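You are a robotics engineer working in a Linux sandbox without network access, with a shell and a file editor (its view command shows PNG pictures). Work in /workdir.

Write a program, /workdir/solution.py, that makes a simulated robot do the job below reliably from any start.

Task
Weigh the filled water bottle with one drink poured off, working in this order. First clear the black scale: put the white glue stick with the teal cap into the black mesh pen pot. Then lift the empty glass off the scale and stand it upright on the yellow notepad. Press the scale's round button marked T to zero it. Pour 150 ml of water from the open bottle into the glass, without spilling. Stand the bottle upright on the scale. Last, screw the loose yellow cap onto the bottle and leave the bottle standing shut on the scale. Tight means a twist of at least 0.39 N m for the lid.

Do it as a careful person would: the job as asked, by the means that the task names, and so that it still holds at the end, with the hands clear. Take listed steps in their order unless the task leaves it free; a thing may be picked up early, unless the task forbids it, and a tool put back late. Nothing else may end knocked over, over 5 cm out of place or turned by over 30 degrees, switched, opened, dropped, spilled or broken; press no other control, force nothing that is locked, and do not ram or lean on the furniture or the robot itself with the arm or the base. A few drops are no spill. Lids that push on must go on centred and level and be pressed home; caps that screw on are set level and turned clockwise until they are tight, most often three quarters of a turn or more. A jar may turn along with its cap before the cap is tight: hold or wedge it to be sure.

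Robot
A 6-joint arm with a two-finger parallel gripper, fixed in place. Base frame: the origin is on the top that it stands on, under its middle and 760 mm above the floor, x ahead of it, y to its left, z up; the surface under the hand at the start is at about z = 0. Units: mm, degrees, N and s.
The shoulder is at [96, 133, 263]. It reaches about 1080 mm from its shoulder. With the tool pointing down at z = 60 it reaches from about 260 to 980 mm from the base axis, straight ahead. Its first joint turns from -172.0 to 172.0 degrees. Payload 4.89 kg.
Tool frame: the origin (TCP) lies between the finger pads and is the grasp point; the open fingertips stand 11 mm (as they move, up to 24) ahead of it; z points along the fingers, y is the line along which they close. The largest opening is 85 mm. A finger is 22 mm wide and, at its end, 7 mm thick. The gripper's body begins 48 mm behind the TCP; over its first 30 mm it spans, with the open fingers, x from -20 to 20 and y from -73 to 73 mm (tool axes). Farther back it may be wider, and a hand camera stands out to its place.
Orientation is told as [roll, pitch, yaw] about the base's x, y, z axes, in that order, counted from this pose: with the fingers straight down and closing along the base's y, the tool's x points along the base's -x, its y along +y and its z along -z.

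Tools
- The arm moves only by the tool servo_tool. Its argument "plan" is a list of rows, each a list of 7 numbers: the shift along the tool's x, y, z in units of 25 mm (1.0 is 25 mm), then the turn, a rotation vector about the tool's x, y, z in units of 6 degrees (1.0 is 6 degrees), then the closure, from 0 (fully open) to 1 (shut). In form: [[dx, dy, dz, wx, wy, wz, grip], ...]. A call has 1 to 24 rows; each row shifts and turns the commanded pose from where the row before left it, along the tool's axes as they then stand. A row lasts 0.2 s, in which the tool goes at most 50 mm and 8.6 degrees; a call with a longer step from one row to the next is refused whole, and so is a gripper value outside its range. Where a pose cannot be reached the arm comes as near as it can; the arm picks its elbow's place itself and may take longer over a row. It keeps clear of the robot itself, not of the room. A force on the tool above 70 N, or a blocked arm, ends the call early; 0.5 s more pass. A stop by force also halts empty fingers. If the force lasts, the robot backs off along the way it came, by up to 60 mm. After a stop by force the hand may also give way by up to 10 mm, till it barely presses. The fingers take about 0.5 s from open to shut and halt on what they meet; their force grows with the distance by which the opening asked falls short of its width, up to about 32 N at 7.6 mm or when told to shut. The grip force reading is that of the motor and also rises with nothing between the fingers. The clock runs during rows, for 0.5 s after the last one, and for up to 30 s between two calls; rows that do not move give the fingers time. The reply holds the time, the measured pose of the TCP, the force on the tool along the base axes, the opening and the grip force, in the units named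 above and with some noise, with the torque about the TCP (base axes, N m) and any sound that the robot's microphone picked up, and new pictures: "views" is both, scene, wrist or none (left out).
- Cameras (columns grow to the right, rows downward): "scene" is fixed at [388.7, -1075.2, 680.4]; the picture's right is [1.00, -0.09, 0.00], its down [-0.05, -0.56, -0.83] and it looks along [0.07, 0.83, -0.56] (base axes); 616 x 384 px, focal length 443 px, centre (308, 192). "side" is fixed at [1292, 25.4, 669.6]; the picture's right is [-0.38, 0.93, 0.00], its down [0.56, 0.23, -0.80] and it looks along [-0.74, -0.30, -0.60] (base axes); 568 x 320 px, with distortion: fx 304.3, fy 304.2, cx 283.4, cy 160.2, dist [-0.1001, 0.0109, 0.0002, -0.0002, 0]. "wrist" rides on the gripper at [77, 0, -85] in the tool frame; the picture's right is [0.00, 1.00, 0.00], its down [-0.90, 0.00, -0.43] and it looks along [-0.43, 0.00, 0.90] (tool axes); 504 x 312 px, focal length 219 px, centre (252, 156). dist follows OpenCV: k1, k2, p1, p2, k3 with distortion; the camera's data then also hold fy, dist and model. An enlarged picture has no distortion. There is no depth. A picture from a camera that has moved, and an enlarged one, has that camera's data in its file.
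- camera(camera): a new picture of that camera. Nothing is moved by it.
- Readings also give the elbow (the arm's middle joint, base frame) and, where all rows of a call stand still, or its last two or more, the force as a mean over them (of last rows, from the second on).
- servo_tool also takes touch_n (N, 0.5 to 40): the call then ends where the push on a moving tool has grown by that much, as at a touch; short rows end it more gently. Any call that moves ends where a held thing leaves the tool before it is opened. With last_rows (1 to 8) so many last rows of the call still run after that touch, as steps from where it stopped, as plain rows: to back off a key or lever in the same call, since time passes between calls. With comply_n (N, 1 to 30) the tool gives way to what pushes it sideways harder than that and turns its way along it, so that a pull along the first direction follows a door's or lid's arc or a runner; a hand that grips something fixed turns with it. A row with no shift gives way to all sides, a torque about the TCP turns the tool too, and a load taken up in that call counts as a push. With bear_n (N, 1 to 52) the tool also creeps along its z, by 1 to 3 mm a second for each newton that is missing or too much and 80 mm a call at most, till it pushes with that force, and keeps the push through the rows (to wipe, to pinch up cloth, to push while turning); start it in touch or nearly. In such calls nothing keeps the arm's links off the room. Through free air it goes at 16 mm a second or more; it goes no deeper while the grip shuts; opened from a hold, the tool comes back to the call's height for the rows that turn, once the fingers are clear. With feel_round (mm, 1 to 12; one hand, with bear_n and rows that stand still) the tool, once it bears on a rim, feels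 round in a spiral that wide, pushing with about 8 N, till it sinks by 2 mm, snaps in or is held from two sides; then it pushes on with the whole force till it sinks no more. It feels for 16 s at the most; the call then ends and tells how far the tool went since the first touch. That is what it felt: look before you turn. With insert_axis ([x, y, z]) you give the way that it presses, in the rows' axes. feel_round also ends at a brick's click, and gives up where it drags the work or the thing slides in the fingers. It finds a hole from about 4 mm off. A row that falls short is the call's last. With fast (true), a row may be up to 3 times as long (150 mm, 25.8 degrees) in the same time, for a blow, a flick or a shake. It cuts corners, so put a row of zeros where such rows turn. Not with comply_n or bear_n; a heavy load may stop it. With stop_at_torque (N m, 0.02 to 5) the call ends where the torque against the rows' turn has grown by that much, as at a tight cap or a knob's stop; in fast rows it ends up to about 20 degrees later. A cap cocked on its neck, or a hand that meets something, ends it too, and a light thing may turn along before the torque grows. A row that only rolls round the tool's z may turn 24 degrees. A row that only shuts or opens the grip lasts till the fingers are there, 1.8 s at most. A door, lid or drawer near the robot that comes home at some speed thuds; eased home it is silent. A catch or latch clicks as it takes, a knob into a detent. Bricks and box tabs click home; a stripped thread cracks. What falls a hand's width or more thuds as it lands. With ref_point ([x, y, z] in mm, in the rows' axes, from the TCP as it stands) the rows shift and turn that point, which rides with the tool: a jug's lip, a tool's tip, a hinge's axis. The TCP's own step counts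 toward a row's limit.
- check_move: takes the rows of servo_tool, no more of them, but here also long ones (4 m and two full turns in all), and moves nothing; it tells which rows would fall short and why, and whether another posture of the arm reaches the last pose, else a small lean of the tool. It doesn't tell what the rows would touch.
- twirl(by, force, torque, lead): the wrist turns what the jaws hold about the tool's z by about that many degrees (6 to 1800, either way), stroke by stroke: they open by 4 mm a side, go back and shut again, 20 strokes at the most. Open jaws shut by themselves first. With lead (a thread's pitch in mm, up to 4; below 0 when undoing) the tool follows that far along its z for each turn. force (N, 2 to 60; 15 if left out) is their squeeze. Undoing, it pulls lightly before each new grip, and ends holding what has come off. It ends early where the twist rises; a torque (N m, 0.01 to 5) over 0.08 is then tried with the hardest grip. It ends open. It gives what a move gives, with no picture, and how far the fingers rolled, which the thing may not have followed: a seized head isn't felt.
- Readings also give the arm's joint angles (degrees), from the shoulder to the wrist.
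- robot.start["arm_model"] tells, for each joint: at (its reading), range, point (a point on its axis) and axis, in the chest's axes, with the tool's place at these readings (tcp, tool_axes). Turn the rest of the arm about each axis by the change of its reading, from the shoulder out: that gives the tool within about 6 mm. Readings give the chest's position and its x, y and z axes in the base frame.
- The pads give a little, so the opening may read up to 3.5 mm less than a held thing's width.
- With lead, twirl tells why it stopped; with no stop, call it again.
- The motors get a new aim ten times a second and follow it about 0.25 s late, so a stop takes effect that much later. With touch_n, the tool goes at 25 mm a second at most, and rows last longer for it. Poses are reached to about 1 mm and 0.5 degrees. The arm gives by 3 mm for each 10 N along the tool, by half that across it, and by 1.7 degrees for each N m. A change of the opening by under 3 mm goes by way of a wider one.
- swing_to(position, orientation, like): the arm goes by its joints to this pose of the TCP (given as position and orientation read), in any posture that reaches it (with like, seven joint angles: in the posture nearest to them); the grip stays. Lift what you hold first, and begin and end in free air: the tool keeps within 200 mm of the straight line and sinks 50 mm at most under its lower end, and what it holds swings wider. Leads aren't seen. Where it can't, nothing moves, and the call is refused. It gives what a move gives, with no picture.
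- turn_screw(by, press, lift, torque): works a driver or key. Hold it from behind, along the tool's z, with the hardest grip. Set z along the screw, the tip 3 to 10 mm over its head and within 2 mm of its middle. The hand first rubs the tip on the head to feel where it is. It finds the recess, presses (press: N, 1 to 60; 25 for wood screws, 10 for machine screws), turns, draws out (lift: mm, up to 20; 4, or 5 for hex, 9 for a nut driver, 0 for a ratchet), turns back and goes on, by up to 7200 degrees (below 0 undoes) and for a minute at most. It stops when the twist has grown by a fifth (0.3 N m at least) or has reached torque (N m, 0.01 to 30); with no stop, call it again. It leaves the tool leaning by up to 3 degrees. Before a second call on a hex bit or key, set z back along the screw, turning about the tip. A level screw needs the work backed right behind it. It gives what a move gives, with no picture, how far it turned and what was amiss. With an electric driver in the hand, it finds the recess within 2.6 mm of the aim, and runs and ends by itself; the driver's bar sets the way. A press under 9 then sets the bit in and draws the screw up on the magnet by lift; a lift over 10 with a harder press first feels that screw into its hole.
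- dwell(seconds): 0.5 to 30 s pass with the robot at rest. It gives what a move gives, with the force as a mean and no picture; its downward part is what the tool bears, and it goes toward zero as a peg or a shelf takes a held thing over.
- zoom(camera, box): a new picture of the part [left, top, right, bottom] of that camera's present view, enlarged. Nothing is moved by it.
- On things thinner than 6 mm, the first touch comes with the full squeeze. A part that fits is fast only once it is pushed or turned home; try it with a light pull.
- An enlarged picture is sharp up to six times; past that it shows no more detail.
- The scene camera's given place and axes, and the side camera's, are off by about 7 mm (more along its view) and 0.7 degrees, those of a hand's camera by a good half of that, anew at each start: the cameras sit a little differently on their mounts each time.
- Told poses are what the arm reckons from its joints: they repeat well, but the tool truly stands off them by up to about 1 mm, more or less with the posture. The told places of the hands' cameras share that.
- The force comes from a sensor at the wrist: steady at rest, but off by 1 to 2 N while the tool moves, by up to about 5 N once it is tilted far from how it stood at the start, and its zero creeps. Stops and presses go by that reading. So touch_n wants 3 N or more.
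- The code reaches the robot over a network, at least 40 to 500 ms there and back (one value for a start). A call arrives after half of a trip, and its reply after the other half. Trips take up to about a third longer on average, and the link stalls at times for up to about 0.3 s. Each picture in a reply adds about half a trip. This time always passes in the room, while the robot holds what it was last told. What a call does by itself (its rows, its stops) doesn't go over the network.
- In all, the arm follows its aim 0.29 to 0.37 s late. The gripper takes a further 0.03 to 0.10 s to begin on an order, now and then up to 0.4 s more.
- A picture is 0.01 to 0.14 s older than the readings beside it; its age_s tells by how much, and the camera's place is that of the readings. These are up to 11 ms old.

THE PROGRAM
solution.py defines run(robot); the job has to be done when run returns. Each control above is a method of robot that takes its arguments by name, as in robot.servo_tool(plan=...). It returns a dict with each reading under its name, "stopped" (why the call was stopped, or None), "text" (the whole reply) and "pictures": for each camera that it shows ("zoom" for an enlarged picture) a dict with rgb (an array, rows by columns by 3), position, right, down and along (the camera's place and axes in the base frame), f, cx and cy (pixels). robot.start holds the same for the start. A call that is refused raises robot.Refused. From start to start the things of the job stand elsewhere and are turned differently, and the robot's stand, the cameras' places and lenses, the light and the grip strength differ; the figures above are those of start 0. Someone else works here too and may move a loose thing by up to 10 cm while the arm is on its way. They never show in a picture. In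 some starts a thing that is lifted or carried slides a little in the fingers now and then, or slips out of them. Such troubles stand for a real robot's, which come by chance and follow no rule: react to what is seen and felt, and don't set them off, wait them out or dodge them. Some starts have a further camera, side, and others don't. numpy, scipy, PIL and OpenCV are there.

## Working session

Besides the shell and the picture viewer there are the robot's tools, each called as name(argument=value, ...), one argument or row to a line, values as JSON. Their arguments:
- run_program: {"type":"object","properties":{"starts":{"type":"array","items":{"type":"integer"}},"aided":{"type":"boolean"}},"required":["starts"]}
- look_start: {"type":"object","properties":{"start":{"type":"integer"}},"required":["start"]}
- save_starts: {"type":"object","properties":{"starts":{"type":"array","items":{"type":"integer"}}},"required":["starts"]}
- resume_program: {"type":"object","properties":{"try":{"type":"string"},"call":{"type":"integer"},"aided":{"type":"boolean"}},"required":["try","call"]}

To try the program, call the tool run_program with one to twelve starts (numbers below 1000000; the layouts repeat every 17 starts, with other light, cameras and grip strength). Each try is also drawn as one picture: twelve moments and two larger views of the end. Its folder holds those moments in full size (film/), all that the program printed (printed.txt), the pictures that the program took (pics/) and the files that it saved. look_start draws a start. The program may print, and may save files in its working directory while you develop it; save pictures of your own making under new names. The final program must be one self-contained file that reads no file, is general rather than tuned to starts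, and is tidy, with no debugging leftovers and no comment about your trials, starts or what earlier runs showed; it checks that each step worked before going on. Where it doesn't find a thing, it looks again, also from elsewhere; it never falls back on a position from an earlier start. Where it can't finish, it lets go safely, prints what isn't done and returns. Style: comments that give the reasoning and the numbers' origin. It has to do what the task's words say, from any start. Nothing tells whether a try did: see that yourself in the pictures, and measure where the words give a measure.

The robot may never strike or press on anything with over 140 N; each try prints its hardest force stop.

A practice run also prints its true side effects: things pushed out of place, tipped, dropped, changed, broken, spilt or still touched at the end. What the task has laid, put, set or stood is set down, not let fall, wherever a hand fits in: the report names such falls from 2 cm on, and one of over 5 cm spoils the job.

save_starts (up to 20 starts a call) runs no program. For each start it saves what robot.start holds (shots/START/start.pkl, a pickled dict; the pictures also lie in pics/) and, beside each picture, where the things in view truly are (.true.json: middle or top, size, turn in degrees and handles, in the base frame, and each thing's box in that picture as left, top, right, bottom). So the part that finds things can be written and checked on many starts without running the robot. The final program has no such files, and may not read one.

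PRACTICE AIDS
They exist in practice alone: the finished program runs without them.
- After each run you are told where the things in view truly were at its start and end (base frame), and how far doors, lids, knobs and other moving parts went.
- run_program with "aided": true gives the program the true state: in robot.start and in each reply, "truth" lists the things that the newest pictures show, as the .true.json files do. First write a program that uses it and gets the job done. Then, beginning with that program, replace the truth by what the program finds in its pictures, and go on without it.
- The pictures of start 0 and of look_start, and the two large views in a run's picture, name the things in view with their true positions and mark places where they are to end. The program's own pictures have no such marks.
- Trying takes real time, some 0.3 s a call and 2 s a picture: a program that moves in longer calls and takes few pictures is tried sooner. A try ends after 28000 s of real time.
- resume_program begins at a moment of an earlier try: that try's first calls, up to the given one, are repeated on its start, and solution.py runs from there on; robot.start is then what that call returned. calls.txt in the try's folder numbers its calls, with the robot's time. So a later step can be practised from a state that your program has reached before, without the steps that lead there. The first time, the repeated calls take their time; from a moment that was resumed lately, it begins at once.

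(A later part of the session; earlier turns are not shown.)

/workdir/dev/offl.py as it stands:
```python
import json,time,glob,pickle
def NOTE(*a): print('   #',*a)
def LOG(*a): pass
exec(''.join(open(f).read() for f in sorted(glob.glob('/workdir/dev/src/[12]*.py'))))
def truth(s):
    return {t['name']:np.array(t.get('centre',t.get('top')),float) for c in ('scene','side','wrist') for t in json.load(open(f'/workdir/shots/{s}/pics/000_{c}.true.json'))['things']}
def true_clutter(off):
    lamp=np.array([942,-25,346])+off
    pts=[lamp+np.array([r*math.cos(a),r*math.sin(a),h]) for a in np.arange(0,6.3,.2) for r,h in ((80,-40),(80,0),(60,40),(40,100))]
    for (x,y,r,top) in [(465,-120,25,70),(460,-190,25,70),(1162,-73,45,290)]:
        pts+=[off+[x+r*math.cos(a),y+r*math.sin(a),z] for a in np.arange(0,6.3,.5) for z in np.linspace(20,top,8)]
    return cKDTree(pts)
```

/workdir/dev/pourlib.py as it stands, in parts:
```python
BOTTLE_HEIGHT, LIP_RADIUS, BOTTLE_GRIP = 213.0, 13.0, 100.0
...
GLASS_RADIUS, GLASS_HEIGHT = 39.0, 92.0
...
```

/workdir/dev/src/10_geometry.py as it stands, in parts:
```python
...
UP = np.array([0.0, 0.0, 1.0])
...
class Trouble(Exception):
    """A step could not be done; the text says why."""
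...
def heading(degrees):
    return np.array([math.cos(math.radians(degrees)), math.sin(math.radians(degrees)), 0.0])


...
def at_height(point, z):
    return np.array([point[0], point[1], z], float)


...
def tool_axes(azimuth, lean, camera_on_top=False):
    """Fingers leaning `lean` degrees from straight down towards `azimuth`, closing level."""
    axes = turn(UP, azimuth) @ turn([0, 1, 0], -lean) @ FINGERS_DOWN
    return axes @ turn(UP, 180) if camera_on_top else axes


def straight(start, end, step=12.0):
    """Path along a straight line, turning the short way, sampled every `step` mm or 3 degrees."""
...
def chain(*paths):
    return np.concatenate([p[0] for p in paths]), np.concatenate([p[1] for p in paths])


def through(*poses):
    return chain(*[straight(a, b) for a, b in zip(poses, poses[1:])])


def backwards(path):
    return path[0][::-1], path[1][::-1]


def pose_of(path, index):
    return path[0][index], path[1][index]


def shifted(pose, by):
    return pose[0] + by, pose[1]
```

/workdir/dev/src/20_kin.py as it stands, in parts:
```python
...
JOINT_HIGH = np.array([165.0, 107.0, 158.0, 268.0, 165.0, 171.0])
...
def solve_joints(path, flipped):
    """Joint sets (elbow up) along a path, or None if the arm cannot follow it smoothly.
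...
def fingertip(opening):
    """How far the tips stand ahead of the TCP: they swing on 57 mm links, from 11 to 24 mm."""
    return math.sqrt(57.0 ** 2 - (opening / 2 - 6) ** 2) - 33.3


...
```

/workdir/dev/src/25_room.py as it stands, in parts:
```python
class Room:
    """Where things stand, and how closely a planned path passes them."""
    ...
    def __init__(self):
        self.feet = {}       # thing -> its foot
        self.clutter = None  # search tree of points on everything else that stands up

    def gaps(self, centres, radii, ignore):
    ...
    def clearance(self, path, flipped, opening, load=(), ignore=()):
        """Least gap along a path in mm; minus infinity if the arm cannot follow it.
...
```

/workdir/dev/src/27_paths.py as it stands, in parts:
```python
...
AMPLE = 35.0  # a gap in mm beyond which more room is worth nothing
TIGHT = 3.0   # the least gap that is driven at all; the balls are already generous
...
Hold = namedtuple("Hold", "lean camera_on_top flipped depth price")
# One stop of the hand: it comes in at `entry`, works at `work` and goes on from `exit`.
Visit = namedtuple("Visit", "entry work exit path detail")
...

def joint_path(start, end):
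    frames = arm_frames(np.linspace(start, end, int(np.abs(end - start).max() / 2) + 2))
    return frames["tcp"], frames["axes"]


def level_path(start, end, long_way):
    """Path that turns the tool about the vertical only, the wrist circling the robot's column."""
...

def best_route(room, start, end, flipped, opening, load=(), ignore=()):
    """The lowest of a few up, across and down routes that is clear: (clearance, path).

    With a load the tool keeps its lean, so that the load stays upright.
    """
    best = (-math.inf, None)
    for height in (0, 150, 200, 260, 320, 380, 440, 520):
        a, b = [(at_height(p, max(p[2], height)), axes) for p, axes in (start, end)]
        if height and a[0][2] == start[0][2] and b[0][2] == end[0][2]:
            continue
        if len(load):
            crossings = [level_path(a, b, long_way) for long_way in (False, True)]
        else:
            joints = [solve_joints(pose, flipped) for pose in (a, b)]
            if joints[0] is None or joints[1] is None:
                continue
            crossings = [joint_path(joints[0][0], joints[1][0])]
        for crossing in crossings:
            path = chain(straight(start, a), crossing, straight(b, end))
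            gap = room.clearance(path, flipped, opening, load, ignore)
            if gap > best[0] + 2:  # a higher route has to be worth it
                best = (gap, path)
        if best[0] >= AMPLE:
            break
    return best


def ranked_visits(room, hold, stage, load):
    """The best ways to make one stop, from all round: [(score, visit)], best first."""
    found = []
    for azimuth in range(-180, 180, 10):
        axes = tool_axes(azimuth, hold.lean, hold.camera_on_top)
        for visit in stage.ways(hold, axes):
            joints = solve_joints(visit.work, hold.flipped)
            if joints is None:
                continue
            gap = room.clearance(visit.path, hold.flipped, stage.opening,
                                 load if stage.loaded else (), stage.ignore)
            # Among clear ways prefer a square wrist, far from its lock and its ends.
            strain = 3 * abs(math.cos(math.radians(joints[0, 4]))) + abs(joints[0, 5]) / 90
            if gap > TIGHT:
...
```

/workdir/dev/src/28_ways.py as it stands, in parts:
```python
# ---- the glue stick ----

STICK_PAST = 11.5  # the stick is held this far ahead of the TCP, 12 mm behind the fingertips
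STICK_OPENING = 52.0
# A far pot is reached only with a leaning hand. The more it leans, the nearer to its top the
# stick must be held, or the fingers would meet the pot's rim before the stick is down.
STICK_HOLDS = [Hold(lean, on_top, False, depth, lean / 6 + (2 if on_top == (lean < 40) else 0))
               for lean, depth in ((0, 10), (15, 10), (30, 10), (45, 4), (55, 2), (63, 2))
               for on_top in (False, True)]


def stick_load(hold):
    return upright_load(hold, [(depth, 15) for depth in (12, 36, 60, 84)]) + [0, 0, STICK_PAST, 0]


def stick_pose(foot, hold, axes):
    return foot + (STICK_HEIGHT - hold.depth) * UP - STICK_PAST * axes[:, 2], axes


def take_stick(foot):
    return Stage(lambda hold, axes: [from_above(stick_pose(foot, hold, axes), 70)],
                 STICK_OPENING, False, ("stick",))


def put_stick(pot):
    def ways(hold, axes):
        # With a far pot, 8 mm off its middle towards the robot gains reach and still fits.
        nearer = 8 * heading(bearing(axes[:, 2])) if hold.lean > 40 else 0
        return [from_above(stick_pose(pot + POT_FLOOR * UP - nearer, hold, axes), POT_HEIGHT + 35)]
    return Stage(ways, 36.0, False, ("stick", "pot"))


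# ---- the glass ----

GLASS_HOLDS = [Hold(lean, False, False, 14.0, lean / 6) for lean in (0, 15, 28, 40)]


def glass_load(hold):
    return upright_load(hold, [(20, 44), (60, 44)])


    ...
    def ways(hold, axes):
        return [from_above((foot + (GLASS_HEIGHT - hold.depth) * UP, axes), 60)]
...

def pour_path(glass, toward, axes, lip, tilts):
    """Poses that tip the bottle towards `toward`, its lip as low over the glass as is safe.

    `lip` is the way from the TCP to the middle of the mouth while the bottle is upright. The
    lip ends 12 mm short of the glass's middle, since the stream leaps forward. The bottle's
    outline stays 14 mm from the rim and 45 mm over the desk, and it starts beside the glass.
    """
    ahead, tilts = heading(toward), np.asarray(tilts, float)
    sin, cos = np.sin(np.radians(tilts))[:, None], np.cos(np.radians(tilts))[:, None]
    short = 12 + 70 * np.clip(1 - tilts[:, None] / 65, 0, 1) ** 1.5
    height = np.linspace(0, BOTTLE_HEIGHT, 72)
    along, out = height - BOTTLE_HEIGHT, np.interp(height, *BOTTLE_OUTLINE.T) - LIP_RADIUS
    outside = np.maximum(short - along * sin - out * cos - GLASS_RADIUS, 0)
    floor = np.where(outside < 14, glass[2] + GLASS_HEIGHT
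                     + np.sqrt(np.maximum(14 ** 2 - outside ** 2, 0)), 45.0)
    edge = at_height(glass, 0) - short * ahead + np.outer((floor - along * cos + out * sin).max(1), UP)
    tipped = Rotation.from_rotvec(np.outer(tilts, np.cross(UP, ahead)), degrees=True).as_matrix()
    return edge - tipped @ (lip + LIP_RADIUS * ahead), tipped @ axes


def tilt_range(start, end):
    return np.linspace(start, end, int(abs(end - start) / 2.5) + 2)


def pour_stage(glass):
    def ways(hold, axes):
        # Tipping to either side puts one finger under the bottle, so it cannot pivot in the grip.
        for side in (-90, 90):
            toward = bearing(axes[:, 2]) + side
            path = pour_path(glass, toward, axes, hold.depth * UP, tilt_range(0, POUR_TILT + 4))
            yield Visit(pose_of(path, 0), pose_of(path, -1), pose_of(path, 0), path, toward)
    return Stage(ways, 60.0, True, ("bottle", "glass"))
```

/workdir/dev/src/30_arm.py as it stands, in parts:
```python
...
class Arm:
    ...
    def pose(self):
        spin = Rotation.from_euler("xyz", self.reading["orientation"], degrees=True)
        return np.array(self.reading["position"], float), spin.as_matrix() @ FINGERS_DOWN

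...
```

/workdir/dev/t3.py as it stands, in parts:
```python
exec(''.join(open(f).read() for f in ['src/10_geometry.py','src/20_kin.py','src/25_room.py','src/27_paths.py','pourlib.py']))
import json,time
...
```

View /workdir/start0/pics/000_scene.png

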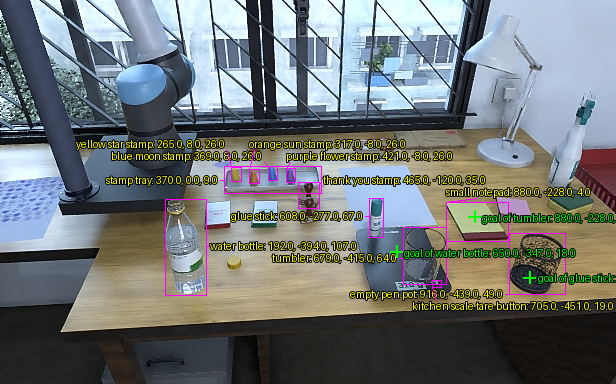

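View /workdir/shots/0/pics/000_wrist.png

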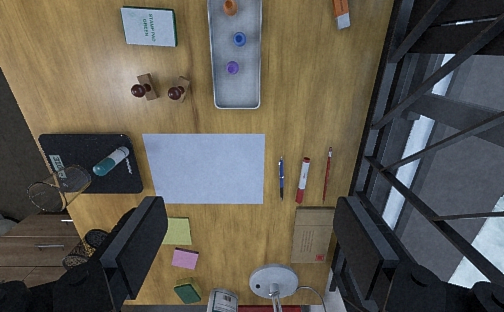

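```bash
cd /workdir; df -h . | tail -1; free -g | head -2; cat dev/e8.py | sed -n '/^def run/,$p' | head -40; cat dev/e5.py | sed -n '/^def run/,$p' | head -50; cat runs/009_start7/pics/292_wrist.json; cat runs/009_start7/pics/283_zoom.json; tail -30 runs/009_start7/log.txt | cut -c1-220
```

```text
/dev/vda        252G  1.6G   80G   2% /
               total        used        free      shared  buff/cache   available
Mem:               3           0           3           0           0           3
def run(robot):
    arm = Arm(robot); room = Room(); _count[0] = 106; arm.grip = 1.0
    arm.start_pics = {'scene': dev_shot(arm, 'scene', tag='sc')}
    g = np.array([870., -133, 100]); pan = np.array([650., -347, 18])
    room.things = dict(pot=[(924, -375, 41, 102)], glass=[(870, -133, 40, 100)])
    lean = 70; R = tool_axes(-30, lean, True); load = bottle_load(R)
    def tilt():
        a = arm.pose[1] @ R.T @ UP
        return math.degrees(math.atan2(a @ heading(60), a[2]))
    put = side_grasp(pan, -40, lean)[1]
    def weigh(tag):
        go(arm, room, shifted(put, 10 * UP), True, load, speed=150, spin=25)
        arm.move(shifted(put, -5 * UP), speed=8, touch_n=3); arm.set_opening(86); arm.force(5)
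        dev_shot(arm, 'scene', pan + [0, -100, 0], 60, tag); NOTE(TRUTH['water bottle'])
        arm.move(put, speed=10); arm.set_opening(0); arm.move(shifted(put, 30 * UP), speed=60)
    weigh('w0')
    for t, hold in ((78, 8), (81, 8), (83, 8), (84.5, 8), (84.5, 25), (86, 8)):
        go(arm, room, pour_pose(g, 60, R, 0), True, load, speed=150, spin=25)
        arm.follow(pour_path(g, 60, R, 0, 70), spin=20)
        arm.follow(pour_path(g, 60, R, 70, t), spin=3)
        arm.force(hold); th = tilt(); NOTE('TILT', t, hold, round(th, 2))
        arm.follow(pour_path(g, 60, R, t, 0), spin=20)
        weigh('t%.2f_h%d' % (th, hold))
    dev_save()
def run(robot):
    arm = Arm(robot); room = Room(); _count[0] = 156
    arm.start_pics = {'scene': dev_shot(arm, 'scene', tag='sc')}
    b = np.array([650.5, -347.5, 18]); cap = np.array([280., -340, 0])
    room.things = dict(bottle=bottle_shape(b))
    R = tool_axes(-60, 0)
    go(arm, room, (cap + 150 * UP, R), False); arm.set_opening(50); dev_shot(arm, tag='cap_above')
    arm.move((cap + 45 * UP, R)); dev_shot(arm, tag='cap_near')
    arm.move((cap + 25.5 * UP, R), speed=15, touch_n=4); arm.set_opening(0); arm.force()
    arm.move((cap + 120 * UP, R)); dev_shot(arm, tag='cap_held'); tr('lid')
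    R = tool_axes(100, 0)
    go(arm, room, (b + 300 * UP, R), False); dev_shot(arm, tag='over_neck'); tr('lid', 'water bottle')
    arm.move((b + 250 * UP, R), speed=60); arm.move((b + 250 * UP, R), speed=60); dev_shot(arm, tag='near_neck'); tr('lid', 'water bottle'); arm.force(1)
    arm.move((b + 222 * UP, R), speed=8, touch_n=4); arm.force(1)
    dev_shot(arm, 'scene', b + 213 * UP, 45, 'touch'); tr('lid', 'water bottle')
    for i in range(10):
        arm.call('servo_tool', plan=[[0, 0, 0, 0, 0, 1, 1]] * 5, bear_n=10, stop_at_torque=0.5)
        dev_shot(arm, 'wrist', tag='t%d' % i) if i % 3 == 0 else dev_shot(arm, 'scene', b + 213 * UP, 45, 't%d' % i)
        tr('lid', 'water bottle')
    dev_save()
{"position": [650.9, -427.9, 343.1], "right": [-1.0, 0.0007, -0.0024], "down": [-0.0004, 0.9044, 0.4266], "along": [0.0024, 0.4266, -0.9044], "f": 218.9, "cx": 252.0, "cy": 156.0, "age_s": 0.109}{"position": [786.8, -792.1, 996.9], "right": [0.861, 0.5085, 0.0], "down": [0.4252, -0.7199, -0.5485], "along": [-0.279, 0.4723, -0.8361], "f": 3822.0, "cx": -160.0, "cy": 10.9, "age_s": 0.086}240 482.6 dw   p 651.8,-351.3,263.8 o 0.1,-0.1,89.9 F -0.83,1.01,1.2 M -0.16,-0.12,0.01 w 22.0 0.0
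241 485.1 sv touch_n=4 12 p 651.8,-351.5,258.5 o -0.1,0.3,89.9 F -0.3,0.8,1 M -0.06,-0.03,0.01 w 22.0 0.1 | stopped in row 9: the force on the tool changed by as much as was asked; the commanded pose now lies on the row'
242 487.0 dw   p 651.8,-351.5,258.5 o -0.1,0.3,89.9 F -0.51,0.93,1.26 M -0.14,-0.07,0.02 w 22.0 0.3
# ('lid', [652.0, -351.0, 228.0], 112.0, 0) ('water bottle', [652.0, -351.0, 125.0], 26.0, 0) rel -86.0
244 490.8 sv bear_n=30 10 p 653.1,-352.4,258 o -0.4,0.6,89.9 F -2.39,2.26,25.45 M 0.04,0.13,-0.01 w 22.8 3.2
245 494.8 sv bear_n=30 stop_at_torque=0.45 8 p 653.5,-352.8,257.8 o -0.9,0.4,66.6 F -2.1,1.2,29.9 M -0.08,-0.13,0.22 w 23.2 4.5
246 496.1 dw   p 653.5,-352.9,257.8 o -0.9,0.4,66.3 F -1.57,1.17,29.85 M -0.09,-0.01,0.09 w 23.2 3.6
# ('lid', [654.0, -353.0, 228.0], 88.0, 0) ('water bottle', [654.0, -353.0, 124.0], 3.0, 0) rel -85.0
247 499.2 sv bear_n=30 stop_at_torque=0.45 8 p 653.1,-352.8,257.8 o -0.9,-0.2,42.8 F -0.6,1.3,30.5 M -0.02,0.01,0.23 w 23.2 4.7
248 500.5 dw   p 653.2,-352.8,257.7 o -0.9,-0.2,42.5 F -0.72,1.54,30.5 M -0.01,-0.05,0.16 w 23.2 4.8
# ('lid', [654.0, -353.0, 228.0], 65.0, 0) ('water bottle', [654.0, -353.0, 124.0], -21.0, 0) rel -86.0
250 504.1 sv bear_n=52 10 p 653.6,-352.9,257.4 o -1.4,-0.1,42.1 F -2.78,3.82,49.07 M -0.05,0.02,0.02 w 25.2 10.2
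251 507.7 sv bear_n=52 stop_at_torque=0.45 8 p 655,-354.3,257.3 o -1.5,-0.7,18.7 F 0.5,0.9,50.8 M -0.25,-0.05,0.36 w 25.2 10.2
252 509.1 dw   p 654.7,-354.5,257.3 o -1.5,-0.9,18.2 F 0.6,1.29,50.83 M -0.24,-0.1,0.13 w 25.2 10.1
# ('lid', [656.0, -356.0, 228.0], 41.0, 0) ('water bottle', [657.0, -356.0, 124.0], -42.0, 0) rel -83.0
253 512.5 sv bear_n=52 stop_at_torque=0.45 8 p 654.7,-354.5,257.3 o -1.3,-1.2,-5.2 F -2.5,0.3,51.5 M -0.3,0.04,0.39 w 24.8 9.3
254 513.9 dw   p 654.7,-354.5,257.3 o -1.3,-1.2,-5.7 F -2.52,0.18,51.52 M -0.25,0.04,0.18 w 24.8 9.1
# ('lid', [656.0, -356.0, 228.0], 18.0, 0) ('water bottle', [656.0, -357.0, 124.0], -64.0, 0) rel -82.0
256 516.1 sv  3 p 654.5,-354.8,257.2 o -1.3,-1.3,-5.9 F -1.4,1.9,57.4 M -0.33,0.11,0.04 w 25.2 10.3
257 517.5 dw   p 654.5,-354.8,257.2 o -1.3,-1.3,-6 F -1.47,1.59,57.24 M -0.29,0.1,0.02 w 25.2 10.4
258 521.2 sv stop_at_torque=0.45 8 p 654.9,-354.9,258.3 o -1.3,-1.4,-28.7 F -0.7,0.3,6.8 M 0,-0.01,-0.01 w 22.0 0.0 | stopped in row 8: the torque grew by the amount asked; the commanded pose is now the measured one
259 522.6 dw   p 654.8,-355,258.5 o -1.2,-1.5,-28.9 F -0.39,0.58,5.44 M -0.03,0.04,0.01 w 22.0 0.0
# ('lid', [656.0, -357.0, 228.0], -5.0, 0) ('water bottle', [655.0, -357.0, 125.0], -86.0, 0) rel -81.0
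260 525.2 sv stop_at_torque=0.45 8 p 655,-354.9,259.4 o -0.6,-1.7,-52.9 F -1.7,1.1,6.9 M 0,-0.19,0.02 w 22.0 0.3
261 526.6 dw   p 655.1,-355,259.4 o -0.4,-1.8,-52.8 F -1.72,0.98,6.73 M -0.02,-0.16,0.01 w 22.0 0.0
# ('lid', [662.0, -357.0, 229.0], -6.0, 2) ('water bottle', [659.0, -357.0, 125.0], -87.0, 2) rel -81.0
263 530.5 sv  12 p 654.6,-353.3,286.2 o -0.6,-1.7,-52.8 F -0.7,0.6,-0.1 M -0.08,-0.1,0.01 w 22.0 0.1
264 532.4 dw   p 654.6,-353.4,286.1 o -0.6,-1.7,-52.8 F -0.37,0.83,-0.18 M -0.12,-0.11,0.01 w 22.0 0.0
265 534.4 sv  5 p 654.3,-353.6,346.6 o -0.6,-1.8,-52.8 F -0.6,0.7,0.1 M -0.11,-0.09,-0.02 w 22.0 0.0
# ('lid', [655.0, -357.0, 228.0], -6.0, 0) ('water bottle', [655.0, -357.0, 125.0], -87.0, 0) rel -81.0
```

```bash
cd /workdir/dev/src; cp -r /workdir/dev/src /workdir/dev/src_old1
python3 - <<'EOF'
import re
s=open('27_paths.py').read()
a=s.index('# One stop of the hand'); b=s.index('def joint_path')
s=s[:a]+'''# One stop of the hand: it looks from the first pose of the path `inward`, works at its last
# pose and leaves by `outward`. `key` tells the same visit again once the target is seen better.
Visit = namedtuple("Visit", "inward outward key")
# A kind of stop at the thing `target`. ways(room, hold, axes) lists its visits for a tool
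# orientation; `opening` is the widest that the fingers are there.
Stage = namedtuple("Stage", "target ways opening")
# A thing to be carried: its holds, load(hold) giving balls round it, the width at which the
# fingers meet it, and its stages, of which the first takes it up.
Errand = namedtuple("Errand", "name holds load width stages")


'''+s[b:]
a=s.index('def best_route')
s=s[:a]+'''def best_route(room, start, end, flipped, opening, load=(), ignore=()):
    """The best of a few up, across and down routes: (clearance, path).

    A load goes as low as it can and the tool keeps its lean, so that the load stays upright.
    An empty hand prefers to pass above the height of the bottle.
    """
    best = (-math.inf, None)
    for height in (0, 150, 200, 260, 320, 380, 440, 520) if len(load) else (290, 380, 460, 540, 0):
        a, b = [(at_height(p, max(p[2], height)), axes) for p, axes in (start, end)]
        if len(load):
            crossings = [level_path(a, b, long_way) for long_way in (False, True)]
        else:
            joints = [solve_joints(pose, flipped) for pose in (a, b)]
            if joints[0] is None or joints[1] is None:
                continue
            crossings = [joint_path(joints[0][0], joints[1][0])]
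        for crossing in crossings:
            path = chain(straight(start, a), crossing, straight(b, end))
            gap = room.clearance(path, flipped, opening, load, ignore)
            if gap > best[0] + 2:  # a later route has to be worth it
                best = (gap, path)
        if best[0] >= AMPLE:
            break
    return best


def visit_clearance(room, errand, stage, hold, visit):
    """The stage's own target and the carried thing are no obstacles: the visit is made for them."""
    ignore = (errand.name, stage.target)
    load = () if stage.target == errand.name else errand.load(hold)
    gap = room.clearance(visit.inward, hold.flipped, stage.opening, load, ignore)
    if gap < TIGHT:
        return gap
    return min(gap, room.clearance(visit.outward, hold.flipped, stage.opening, (), ignore))


def ranked_visits(room, errand, stage, hold):
    """The best ways to make one stop, from all round: [(score, visit)], best first."""
    found = []
    for azimuth in range(-180, 180, 10):
        for visit in stage.ways(room, hold, azimuth):
            joints = solve_joints(pose_of(visit.inward, -1), hold.flipped)
            gap = -math.inf if joints is None else visit_clearance(room, errand, stage, hold, visit)
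            if gap > TIGHT:
                # Among clear ways prefer a square wrist, far from its lock and its ends.
                strain = 3 * abs(math.cos(math.radians(joints[0, 4]))) + abs(joints[0, 5]) / 90
                found.append((min(gap, AMPLE) - strain, visit))
    return sorted(found, key=lambda entry: -entry[0])[:6]


def plan_errand(room, errand, holds, stages, start=None):
    """Choose a hold and a visit for each stage so that the worst gap is as wide as it can be.

    `start` is the pose from which the thing is already being carried. Returns (hold, visits).
    """
    best_score, best = -math.inf, None
    for hold in sorted(holds, key=lambda h: h.price):
        if best_score >= AMPLE - 4 - hold.price:
            break
        options, legs = [], {}
        for stage in stages:
            options.append(ranked_visits(room, errand, stage, hold) if all(options) else [])
        combinations = sorted(itertools.product(*options), key=lambda c: (
            -min(score for score, _ in c), -sum(score for score, _ in c)))
        for combination in combinations[:40]:
            score = min(score for score, _ in combination) - hold.price
            visits = [visit for _, visit in combination]
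            for index, visit in enumerate(visits):
                leave = pose_of(visits[index - 1].outward, -1) if index else start
                if leave is not None and score > best_score:
                    leg = (index, visits[index - 1].key if index else None, visit.key)
                    if leg not in legs:
                        legs[leg] = best_route(room, leave, pose_of(visit.inward, 0), hold.flipped,
                                               errand.width, errand.load(hold), (errand.name,))[0]
                    score = min(score, legs[leg] - hold.price if legs[leg] > TIGHT else -math.inf)
            if score > best_score + 1:
                best_score, best = score, (hold, visits)
    NOTE('plan', errand.name, round(best_score, 1), best and tuple(best[0]), best and [v.key for v in best[1]])
    if best is None:
        raise Trouble(f"there is no clear way to the {stages[-1].target}")
    return best


def upright_load(hold, balls):
    """Balls round an upright thing, given as (depth below its top, radius), in tool axes."""
    down = hold_axes(hold, 0).T @ -UP
    return np.array([[*(down * (depth - hold.depth)), radius] for depth, radius in balls])


def hold_axes(hold, azimuth):
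    return tool_axes(azimuth, hold.lean, hold.camera_on_top)


def backed_off(pose, by):
    """The pose drawn back along the fingers, which keeps what was between them in view."""
    return shifted(pose, -by * pose[1][:, 2])
'''
open('27_paths.py','w').write(s)

s=open('28_ways.py').read()
pp=s[s.index('def pour_path'):s.index('def pour_stage')]
s='''# ---- the glue stick ----

STICK_PAST = 11.5  # the stick is held this far ahead of the TCP, 12 mm behind the fingertips
# A far pot is reached only with a leaning hand. The more it leans, the nearer to its top the
# stick must be held, or the fingers would meet the pot's rim before the stick is down.
STICK_HOLDS = [Hold(lean, on_top, False, depth, lean / 6 + (2 if on_top == (lean < 40) else 0))
               for lean, depth in ((0, 10), (15, 10), (30, 10), (45, 4), (55, 2), (63, 2))
               for on_top in (False, True)]


def stick_load(hold):
    return upright_load(hold, [(depth, 15) for depth in (12, 36, 60, 84)]) + [0, 0, STICK_PAST, 0]


def stick_pose(foot, hold, azimuth):
    axes = hold_axes(hold, azimuth)
    return foot + (STICK_HEIGHT - hold.depth) * UP - STICK_PAST * axes[:, 2], axes


def take_stick(room, hold, azimuth):
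    grasp = stick_pose(room.feet["stick"], hold, azimuth)
    look = backed_off(grasp, 80 / math.cos(math.radians(hold.lean)) ** 0.5)
    yield Visit(straight(look, grasp), straight(grasp, shifted(grasp, 35 * UP)), azimuth)


def put_stick(room, hold, azimuth):
    # With a far pot, 8 mm off its middle towards the robot gains reach and still fits.
    nearer = 8 * heading(azimuth) if hold.lean > 40 else 0
    down = stick_pose(room.feet["pot"] + POT_FLOOR * UP - nearer, hold, azimuth)
    over = shifted(down, (POT_HEIGHT + 35) * UP)
    # From straight above, a leaning hand would have the pot outside its camera's view.
    look = shifted(over, -130 * math.tan(math.radians(min(hold.lean, 55))) * heading(azimuth))
    yield Visit(through(look, over, down), straight(down, shifted(down, 70 * UP)), azimuth)


STICK = Errand("stick", STICK_HOLDS, stick_load, 2 * STICK_RADIUS,
               [Stage("stick", take_stick, 52.0), Stage("pot", put_stick, 36.0)])

# ---- the glass ----

GLASS_HOLDS = [Hold(lean, False, False, 14.0, lean / 6) for lean in (0, 15, 28, 40)]


def glass_load(hold):
    return upright_load(hold, [(20, 44), (60, 44)])


def take_glass(room, hold, azimuth):
    grasp = (room.feet["glass"] + (GLASS_HEIGHT - hold.depth) * UP, hold_axes(hold, azimuth))
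    yield Visit(straight(backed_off(grasp, 85), grasp),
                straight(grasp, shifted(grasp, 30 * UP)), azimuth)


def put_glass(room, hold, azimuth):
    down = (room.feet["pad"] + (PAD_HEIGHT + GLASS_HEIGHT - hold.depth) * UP,
            hold_axes(hold, azimuth))
    over = shifted(down, 45 * UP)
    look = shifted(over, 30 * UP - 100 * math.tan(math.radians(hold.lean)) * heading(azimuth))
    yield Visit(through(look, over, down), straight(down, backed_off(down, 85)), azimuth)


GLASS = Errand("glass", GLASS_HOLDS, glass_load, 2 * GLASS_RADIUS,
               [Stage("glass", take_glass, 85.0), Stage("pad", put_glass, 85.0)])

# ---- the scale's button ----


def press_button(room, hold, azimuth):
    touch = (room.on_scale(BUTTON, BUTTON_HEIGHT + fingertip(0)), hold_axes(hold, azimuth))
    over = shifted(touch, 90 * UP)
    yield Visit(straight(over, touch), straight(touch, over), azimuth)


TARE = Errand("scale", [Hold(0, False, False, 0, 0)], lambda hold: (), 0.0,
              [Stage("scale", press_button, 85.0)])

# ---- the bottle ----

# Held from the side on its label, a little above its centre of mass. A hand that dips by 10 to
# 20 degrees keeps the wrist over the things on the desk; with more, the palm would touch.
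BOTTLE_HOLDS = [Hold(lean, True, flipped, 110.0, price + (0 if flipped else 2))
                for lean, price in ((70, 0), (80, 3)) for flipped in (True, False)]
POUR_TILT = 85.3


def bottle_load(hold):
    return upright_load(hold, [(13, 18), (41, 25), (73, 34), (113, 34), (153, 34), (188, 36)])


def beside_bottle(foot, hold, azimuth):
    """Paths to the grasp of a standing bottle: the empty hand's, and down with the bottle."""
    grasp = (foot + (BOTTLE_HEIGHT - hold.depth) * UP, hold_axes(hold, azimuth))
    before = shifted(backed_off(grasp, 85), 20 * UP)
    return (through(shifted(before, 110 * UP), before, grasp),
            straight(shifted(grasp, 45 * UP), grasp))


def take_bottle(room, hold, azimuth):
    empty, loaded = beside_bottle(room.feet["bottle"], hold, azimuth)
    yield Visit(empty, backwards(loaded), azimuth)


def put_bottle(room, hold, azimuth):
    empty, loaded = beside_bottle(room.on_scale(PAN, SCALE_HEIGHT), hold, azimuth)
    yield Visit(loaded, backwards(empty), azimuth)


'''+pp+'''def pour_out(room, hold, azimuth):
    # Tipping to either side puts one finger under the bottle, so it cannot pivot in the grip.
    for side in (-90, 90):
        path = pour_path(room.feet["glass"], azimuth + side, hold_axes(hold, azimuth),
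                         hold.depth * UP, tilt_range(0, POUR_TILT + 4))
        beside = pose_of(path, 0)
        look = shifted(beside, -60 * heading(azimuth))  # a finger hides the glass from `beside`
        yield Visit(chain(straight(look, beside), path), straight(beside, beside), (azimuth, side))


BOTTLE = Errand("bottle", BOTTLE_HOLDS, bottle_load, 60.0, [
    Stage("bottle", take_bottle, 85.0), Stage("glass", pour_out, 60.0),
    Stage("scale", put_bottle, 85.0)])

# ---- the cap ----

CAP_GRIP = 25.5  # the TCP's height over the cap's foot: the fingertips end 3 mm above that foot
CAP_SEAT = BOTTLE_HEIGHT - 6.3  # where the cap's foot rests on the thread before it is turned
CAP_ROOM = 320.0  # degrees of wrist 3 kept free; the thread takes about three quarters of a turn


def cap_load(hold):
    return np.array([[0, 0, CAP_GRIP - CAP_HEIGHT / 2, CAP_RADIUS + 1]])


def take_cap(room, hold, azimuth):
    grasp = (room.feet["cap"] + CAP_GRIP * UP, hold_axes(hold, azimuth))
    yield Visit(straight(shifted(grasp, 110 * UP), grasp),
                straight(grasp, shifted(grasp, 40 * UP)), azimuth)


def put_cap(room, hold, azimuth):
    seat = (room.feet["bottle"] + (CAP_SEAT + CAP_GRIP) * UP, hold_axes(hold, azimuth))
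    joints = solve_joints(seat, False)
    if joints is not None and joints[0, 5] + CAP_ROOM < JOINT_HIGH[5]:
        over = shifted(seat, 60 * UP)
        yield Visit(straight(over, seat), straight(seat, over), azimuth)


CAP = Errand("cap", [Hold(0, False, False, 0, 0)], cap_load, 2 * CAP_RADIUS,
             [Stage("cap", take_cap, 52.0), Stage("bottle", put_cap, 52.0)])


'''
open('28_ways.py','w').write(s)

s=open('25_room.py').read()
s=s.replace('''        self.clutter = None  # search tree of points on everything else that stands up
''','''        self.turns = {}      # scale or pad -> the bearing of its shorter side, left to right
        self.clutter = None  # search tree of points on everything else that stands up

    def on_scale(self, place, height):
        yaw = self.turns["scale"]
        return (at_height(self.feet["scale"], height)
                + place[0] * heading(yaw) + place[1] * heading(yaw + 90))
''')
open('25_room.py','w').write(s)
EOF
cd ..; cat > t4.py <<'EOF'
exec(open('offl.py').read())
import sys
def room_of(s):
    T=truth(s); off=T['kitchen scale pan']-[650,-347,18]
    room=Room(); room.clutter=true_clutter(off); room.turns['scale']=0
    room.feet=dict(bottle=at_height(T['water bottle'],0),pot=at_height(T['empty pen pot'],0),glass=at_height(T['tumbler'],18),stick=at_height(T['glue stick'],18),cap=np.array([280,-340,0])+off,pad=at_height(T['small notepad'],0),scale=np.array([650,-365,0])+off)
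    return room
if __name__=='__main__':
  for s in range(17):
    room=room_of(s); F=room.feet; print(s); t=time.time()
    try:
        plan_errand(room,STICK,STICK.holds,STICK.stages); del F['stick']
        plan_errand(room,GLASS,GLASS.holds,GLASS.stages); F['glass']=at_height(F['pad'],8)
        plan_errand(room,TARE,TARE.holds,TARE.stages)
        plan_errand(room,BOTTLE,BOTTLE.holds,BOTTLE.stages); F['bottle']=room.on_scale(PAN,18)
        plan_errand(room,CAP,CAP.holds,CAP.stages)
    except Trouble as e: print('TROUBLE',e)
    print('   t',round(time.time()-t,1))
EOF
python3 t4.py 2>&1 | tr -s ' ' | paste -s -d' ' | sed 's/ t \([0-9.]*\) / t \1\n/g; s/# plan//g; s/False/F/g; s/True/T/g' | cut -c1-330
```

```text
0   stick 30.5 (15, F, F, 10, 2.5) [-40, -30]   glass 34.9 (0, F, F, 14.0, 0.0) [-40, -20]   scale 34.9 (0, F, F, 0, 0) [-40]   bottle 18.0 (70, T, T, 110.0, 0) [-100, (-30, 90), -40]   cap 33.3 (0, F, F, 0, 0) [-80, 110]  t 3.1
1   stick 27.4 (30, F, F, 10, 5.0) [80, -30]   glass 31.8 (15, F, F, 14.0, 2.5) [-40, 10]   scale 34.9 (0, F, F, 0, 0) [-40]   bottle 18.0 (70, T, T, 110.0, 0) [-70, (-10, 90), -40]   cap 33.3 (0, F, F, 0, 0) [-80, 110]  t 2.3
2   stick 30.5 (15, F, F, 10, 2.5) [20, -50]   glass 35.0 (0, F, F, 14.0, 0.0) [-50, -30]   scale 35.0 (0, F, F, 0, 0) [-50]   bottle 18.0 (70, T, T, 110.0, 0) [-80, (-20, 90), -40]   cap 33.3 (0, F, F, 0, 0) [-80, 110]  t 3.8
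3   stick 20.7 (30, F, F, 10, 5.0) [-80, -30]   glass 31.8 (15, F, F, 14.0, 2.5) [-40, 10]   scale 34.9 (0, F, F, 0, 0) [-40]   bottle 18.0 (70, T, T, 110.0, 0) [-110, (-10, 90), -40]   cap 33.3 (0, F, F, 0, 0) [-80, 110]  t 4.0
4   stick 23.1 (55, T, F, 2, 9.166666666666666) [80, -10]   glass 31.8 (15, F, F, 14.0, 2.5) [-40, 10]   scale 35.0 (0, F, F, 0, 0) [-40]   bottle 16.0 (70, T, F, 110.0, 2) [100, (80, -90), 80]   cap 33.2 (0, F, F, 0, 0) [-70, 120]  t 1.8
5   stick 25.0 (45, T, F, 4, 7.5) [100, -10]   glass 31.2 (15, F, F, 14.0, 2.5) [-90, 10]   scale 34.9 (0, F, F, 0, 0) [-40]   bottle 18.0 (70, T, T, 110.0, 0) [-50, (-10, 90), -40]   cap 33.3 (0, F, F, 0, 0) [-80, 110]  t 2.2
6   stick 33.0 (0, F, F, 10, 0.0) [-40, -40]   glass 31.7 (15, F, F, 14.0, 2.5) [-70, 10]   scale 34.7 (0, F, F, 0, 0) [-20]   bottle 18.0 (70, T, T, 110.0, 0) [-70, (10, 90), -40]   cap 33.3 (0, F, F, 0, 0) [-80, 110]  t 2.8
7   stick 15.2 (15, F, F, 10, 2.5) [170, -30]   glass 31.8 (15, F, F, 14.0, 2.5) [-70, 10]   scale 34.9 (0, F, F, 0, 0) [-40]   bottle 18.0 (70, T, T, 110.0, 0) [-70, (-20, 90), -40]   cap 33.3 (0, F, F, 0, 0) [-80, 110]  t 3.6
8   stick 33.0 (0, F, F, 10, 0.0) [-50, -40]   glass 32.5 (15, F, F, 14.0, 2.5) [-40, -30]   scale 8.4 (0, F, F, 0, 0) [-40]   bottle 18.0 (70, T, T, 110.0, 0) [-60, (-20, -90), -40]   cap 33.3 (0, F, F, 0, 0) [-80, 110]  t 1.6
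9   stick 25.0 (45, T, F, 4, 7.5) [100, -10]   glass 30.8 (15, F, F, 14.0, 2.5) [-120, 10]   scale 34.9 (0, F, F, 0, 0) [-40]   bottle 16.0 (70, T, F, 110.0, 2) [130, (90, -90), 90]   cap 33.3 (0, F, F, 0, 0) [-80, 110]  t 1.6
10   stick 33.0 (0, F, F, 10, 0.0) [-40, -30]   glass 31.6 (15, F, F, 14.0, 2.5) [-50, 20]   scale 34.8 (0, F, F, 0, 0) [-60]   bottle 18.0 (70, T, T, 110.0, 0) [-80, (-50, 90), -40]   cap 33.3 (0, F, F, 0, 0) [-80, 110]  t 3.2
11   stick 33.0 (0, F, F, 10, 0.0) [10, -40]   glass 35.0 (0, F, F, 14.0, 0.0) [-50, -30]   scale 32.6 (0, F, F, 0, 0) [-20]   bottle 18.0 (70, T, T, 110.0, 0) [-70, (-30, -90), -40]   cap 33.3 (0, F, F, 0, 0) [-80, 110]  t 2.0
12   stick 30.5 (15, F, F, 10, 2.5) [-10, -40]   glass 31.8 (15, F, F, 14.0, 2.5) [-50, 10]   scale 34.9 (0, F, F, 0, 0) [-40]   bottle 18.0 (70, T, T, 110.0, 0) [-70, (-10, 90), -40]   cap 33.3 (0, F, F, 0, 0) [-80, 110]  t 2.1
13   stick 30.5 (15, F, F, 10, 2.5) [-40, -40]   glass 31.8 (15, F, F, 14.0, 2.5) [-40, 10]   scale 34.9 (0, F, F, 0, 0) [-40]   bottle 18.0 (70, T, T, 110.0, 0) [-90, (-20, 90), -40]   cap 33.3 (0, F, F, 0, 0) [-80, 110]  t 2.4
14   stick 29.3 (30, F, F, 10, 5.0) [-50, -20]   glass 31.8 (15, F, F, 14.0, 2.5) [-50, 10]   scale 34.9 (0, F, F, 0, 0) [-40]   bottle 18.0 (70, T, T, 110.0, 0) [-60, (-10, 90), -40]   cap 33.3 (0, F, F, 0, 0) [-80, 110]  t 2.0
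15   stick 28.8 (0, F, F, 10, 0.0) [20, -40]   glass 31.5 (15, F, F, 14.0, 2.5) [-40, 20]   scale 34.6 (0, F, F, 0, 0) [-10]   bottle 18.0 (70, T, T, 110.0, 0) [-80, (-50, 90), -40]   cap 33.3 (0, F, F, 0, 0) [-80, 110]  t 3.9
16   stick 33.0 (0, F, F, 10, 0.0) [-30, -40]   glass 31.5 (15, F, F, 14.0, 2.5) [-50, 20]   scale 14.3 (0, F, F, 0, 0) [-50]   bottle 16.0 (70, T, F, 110.0, 2) [80, (50, -90), 80]   cap 33.3 (0, F, F, 0, 0) [-80, 110]  t 2.5
```

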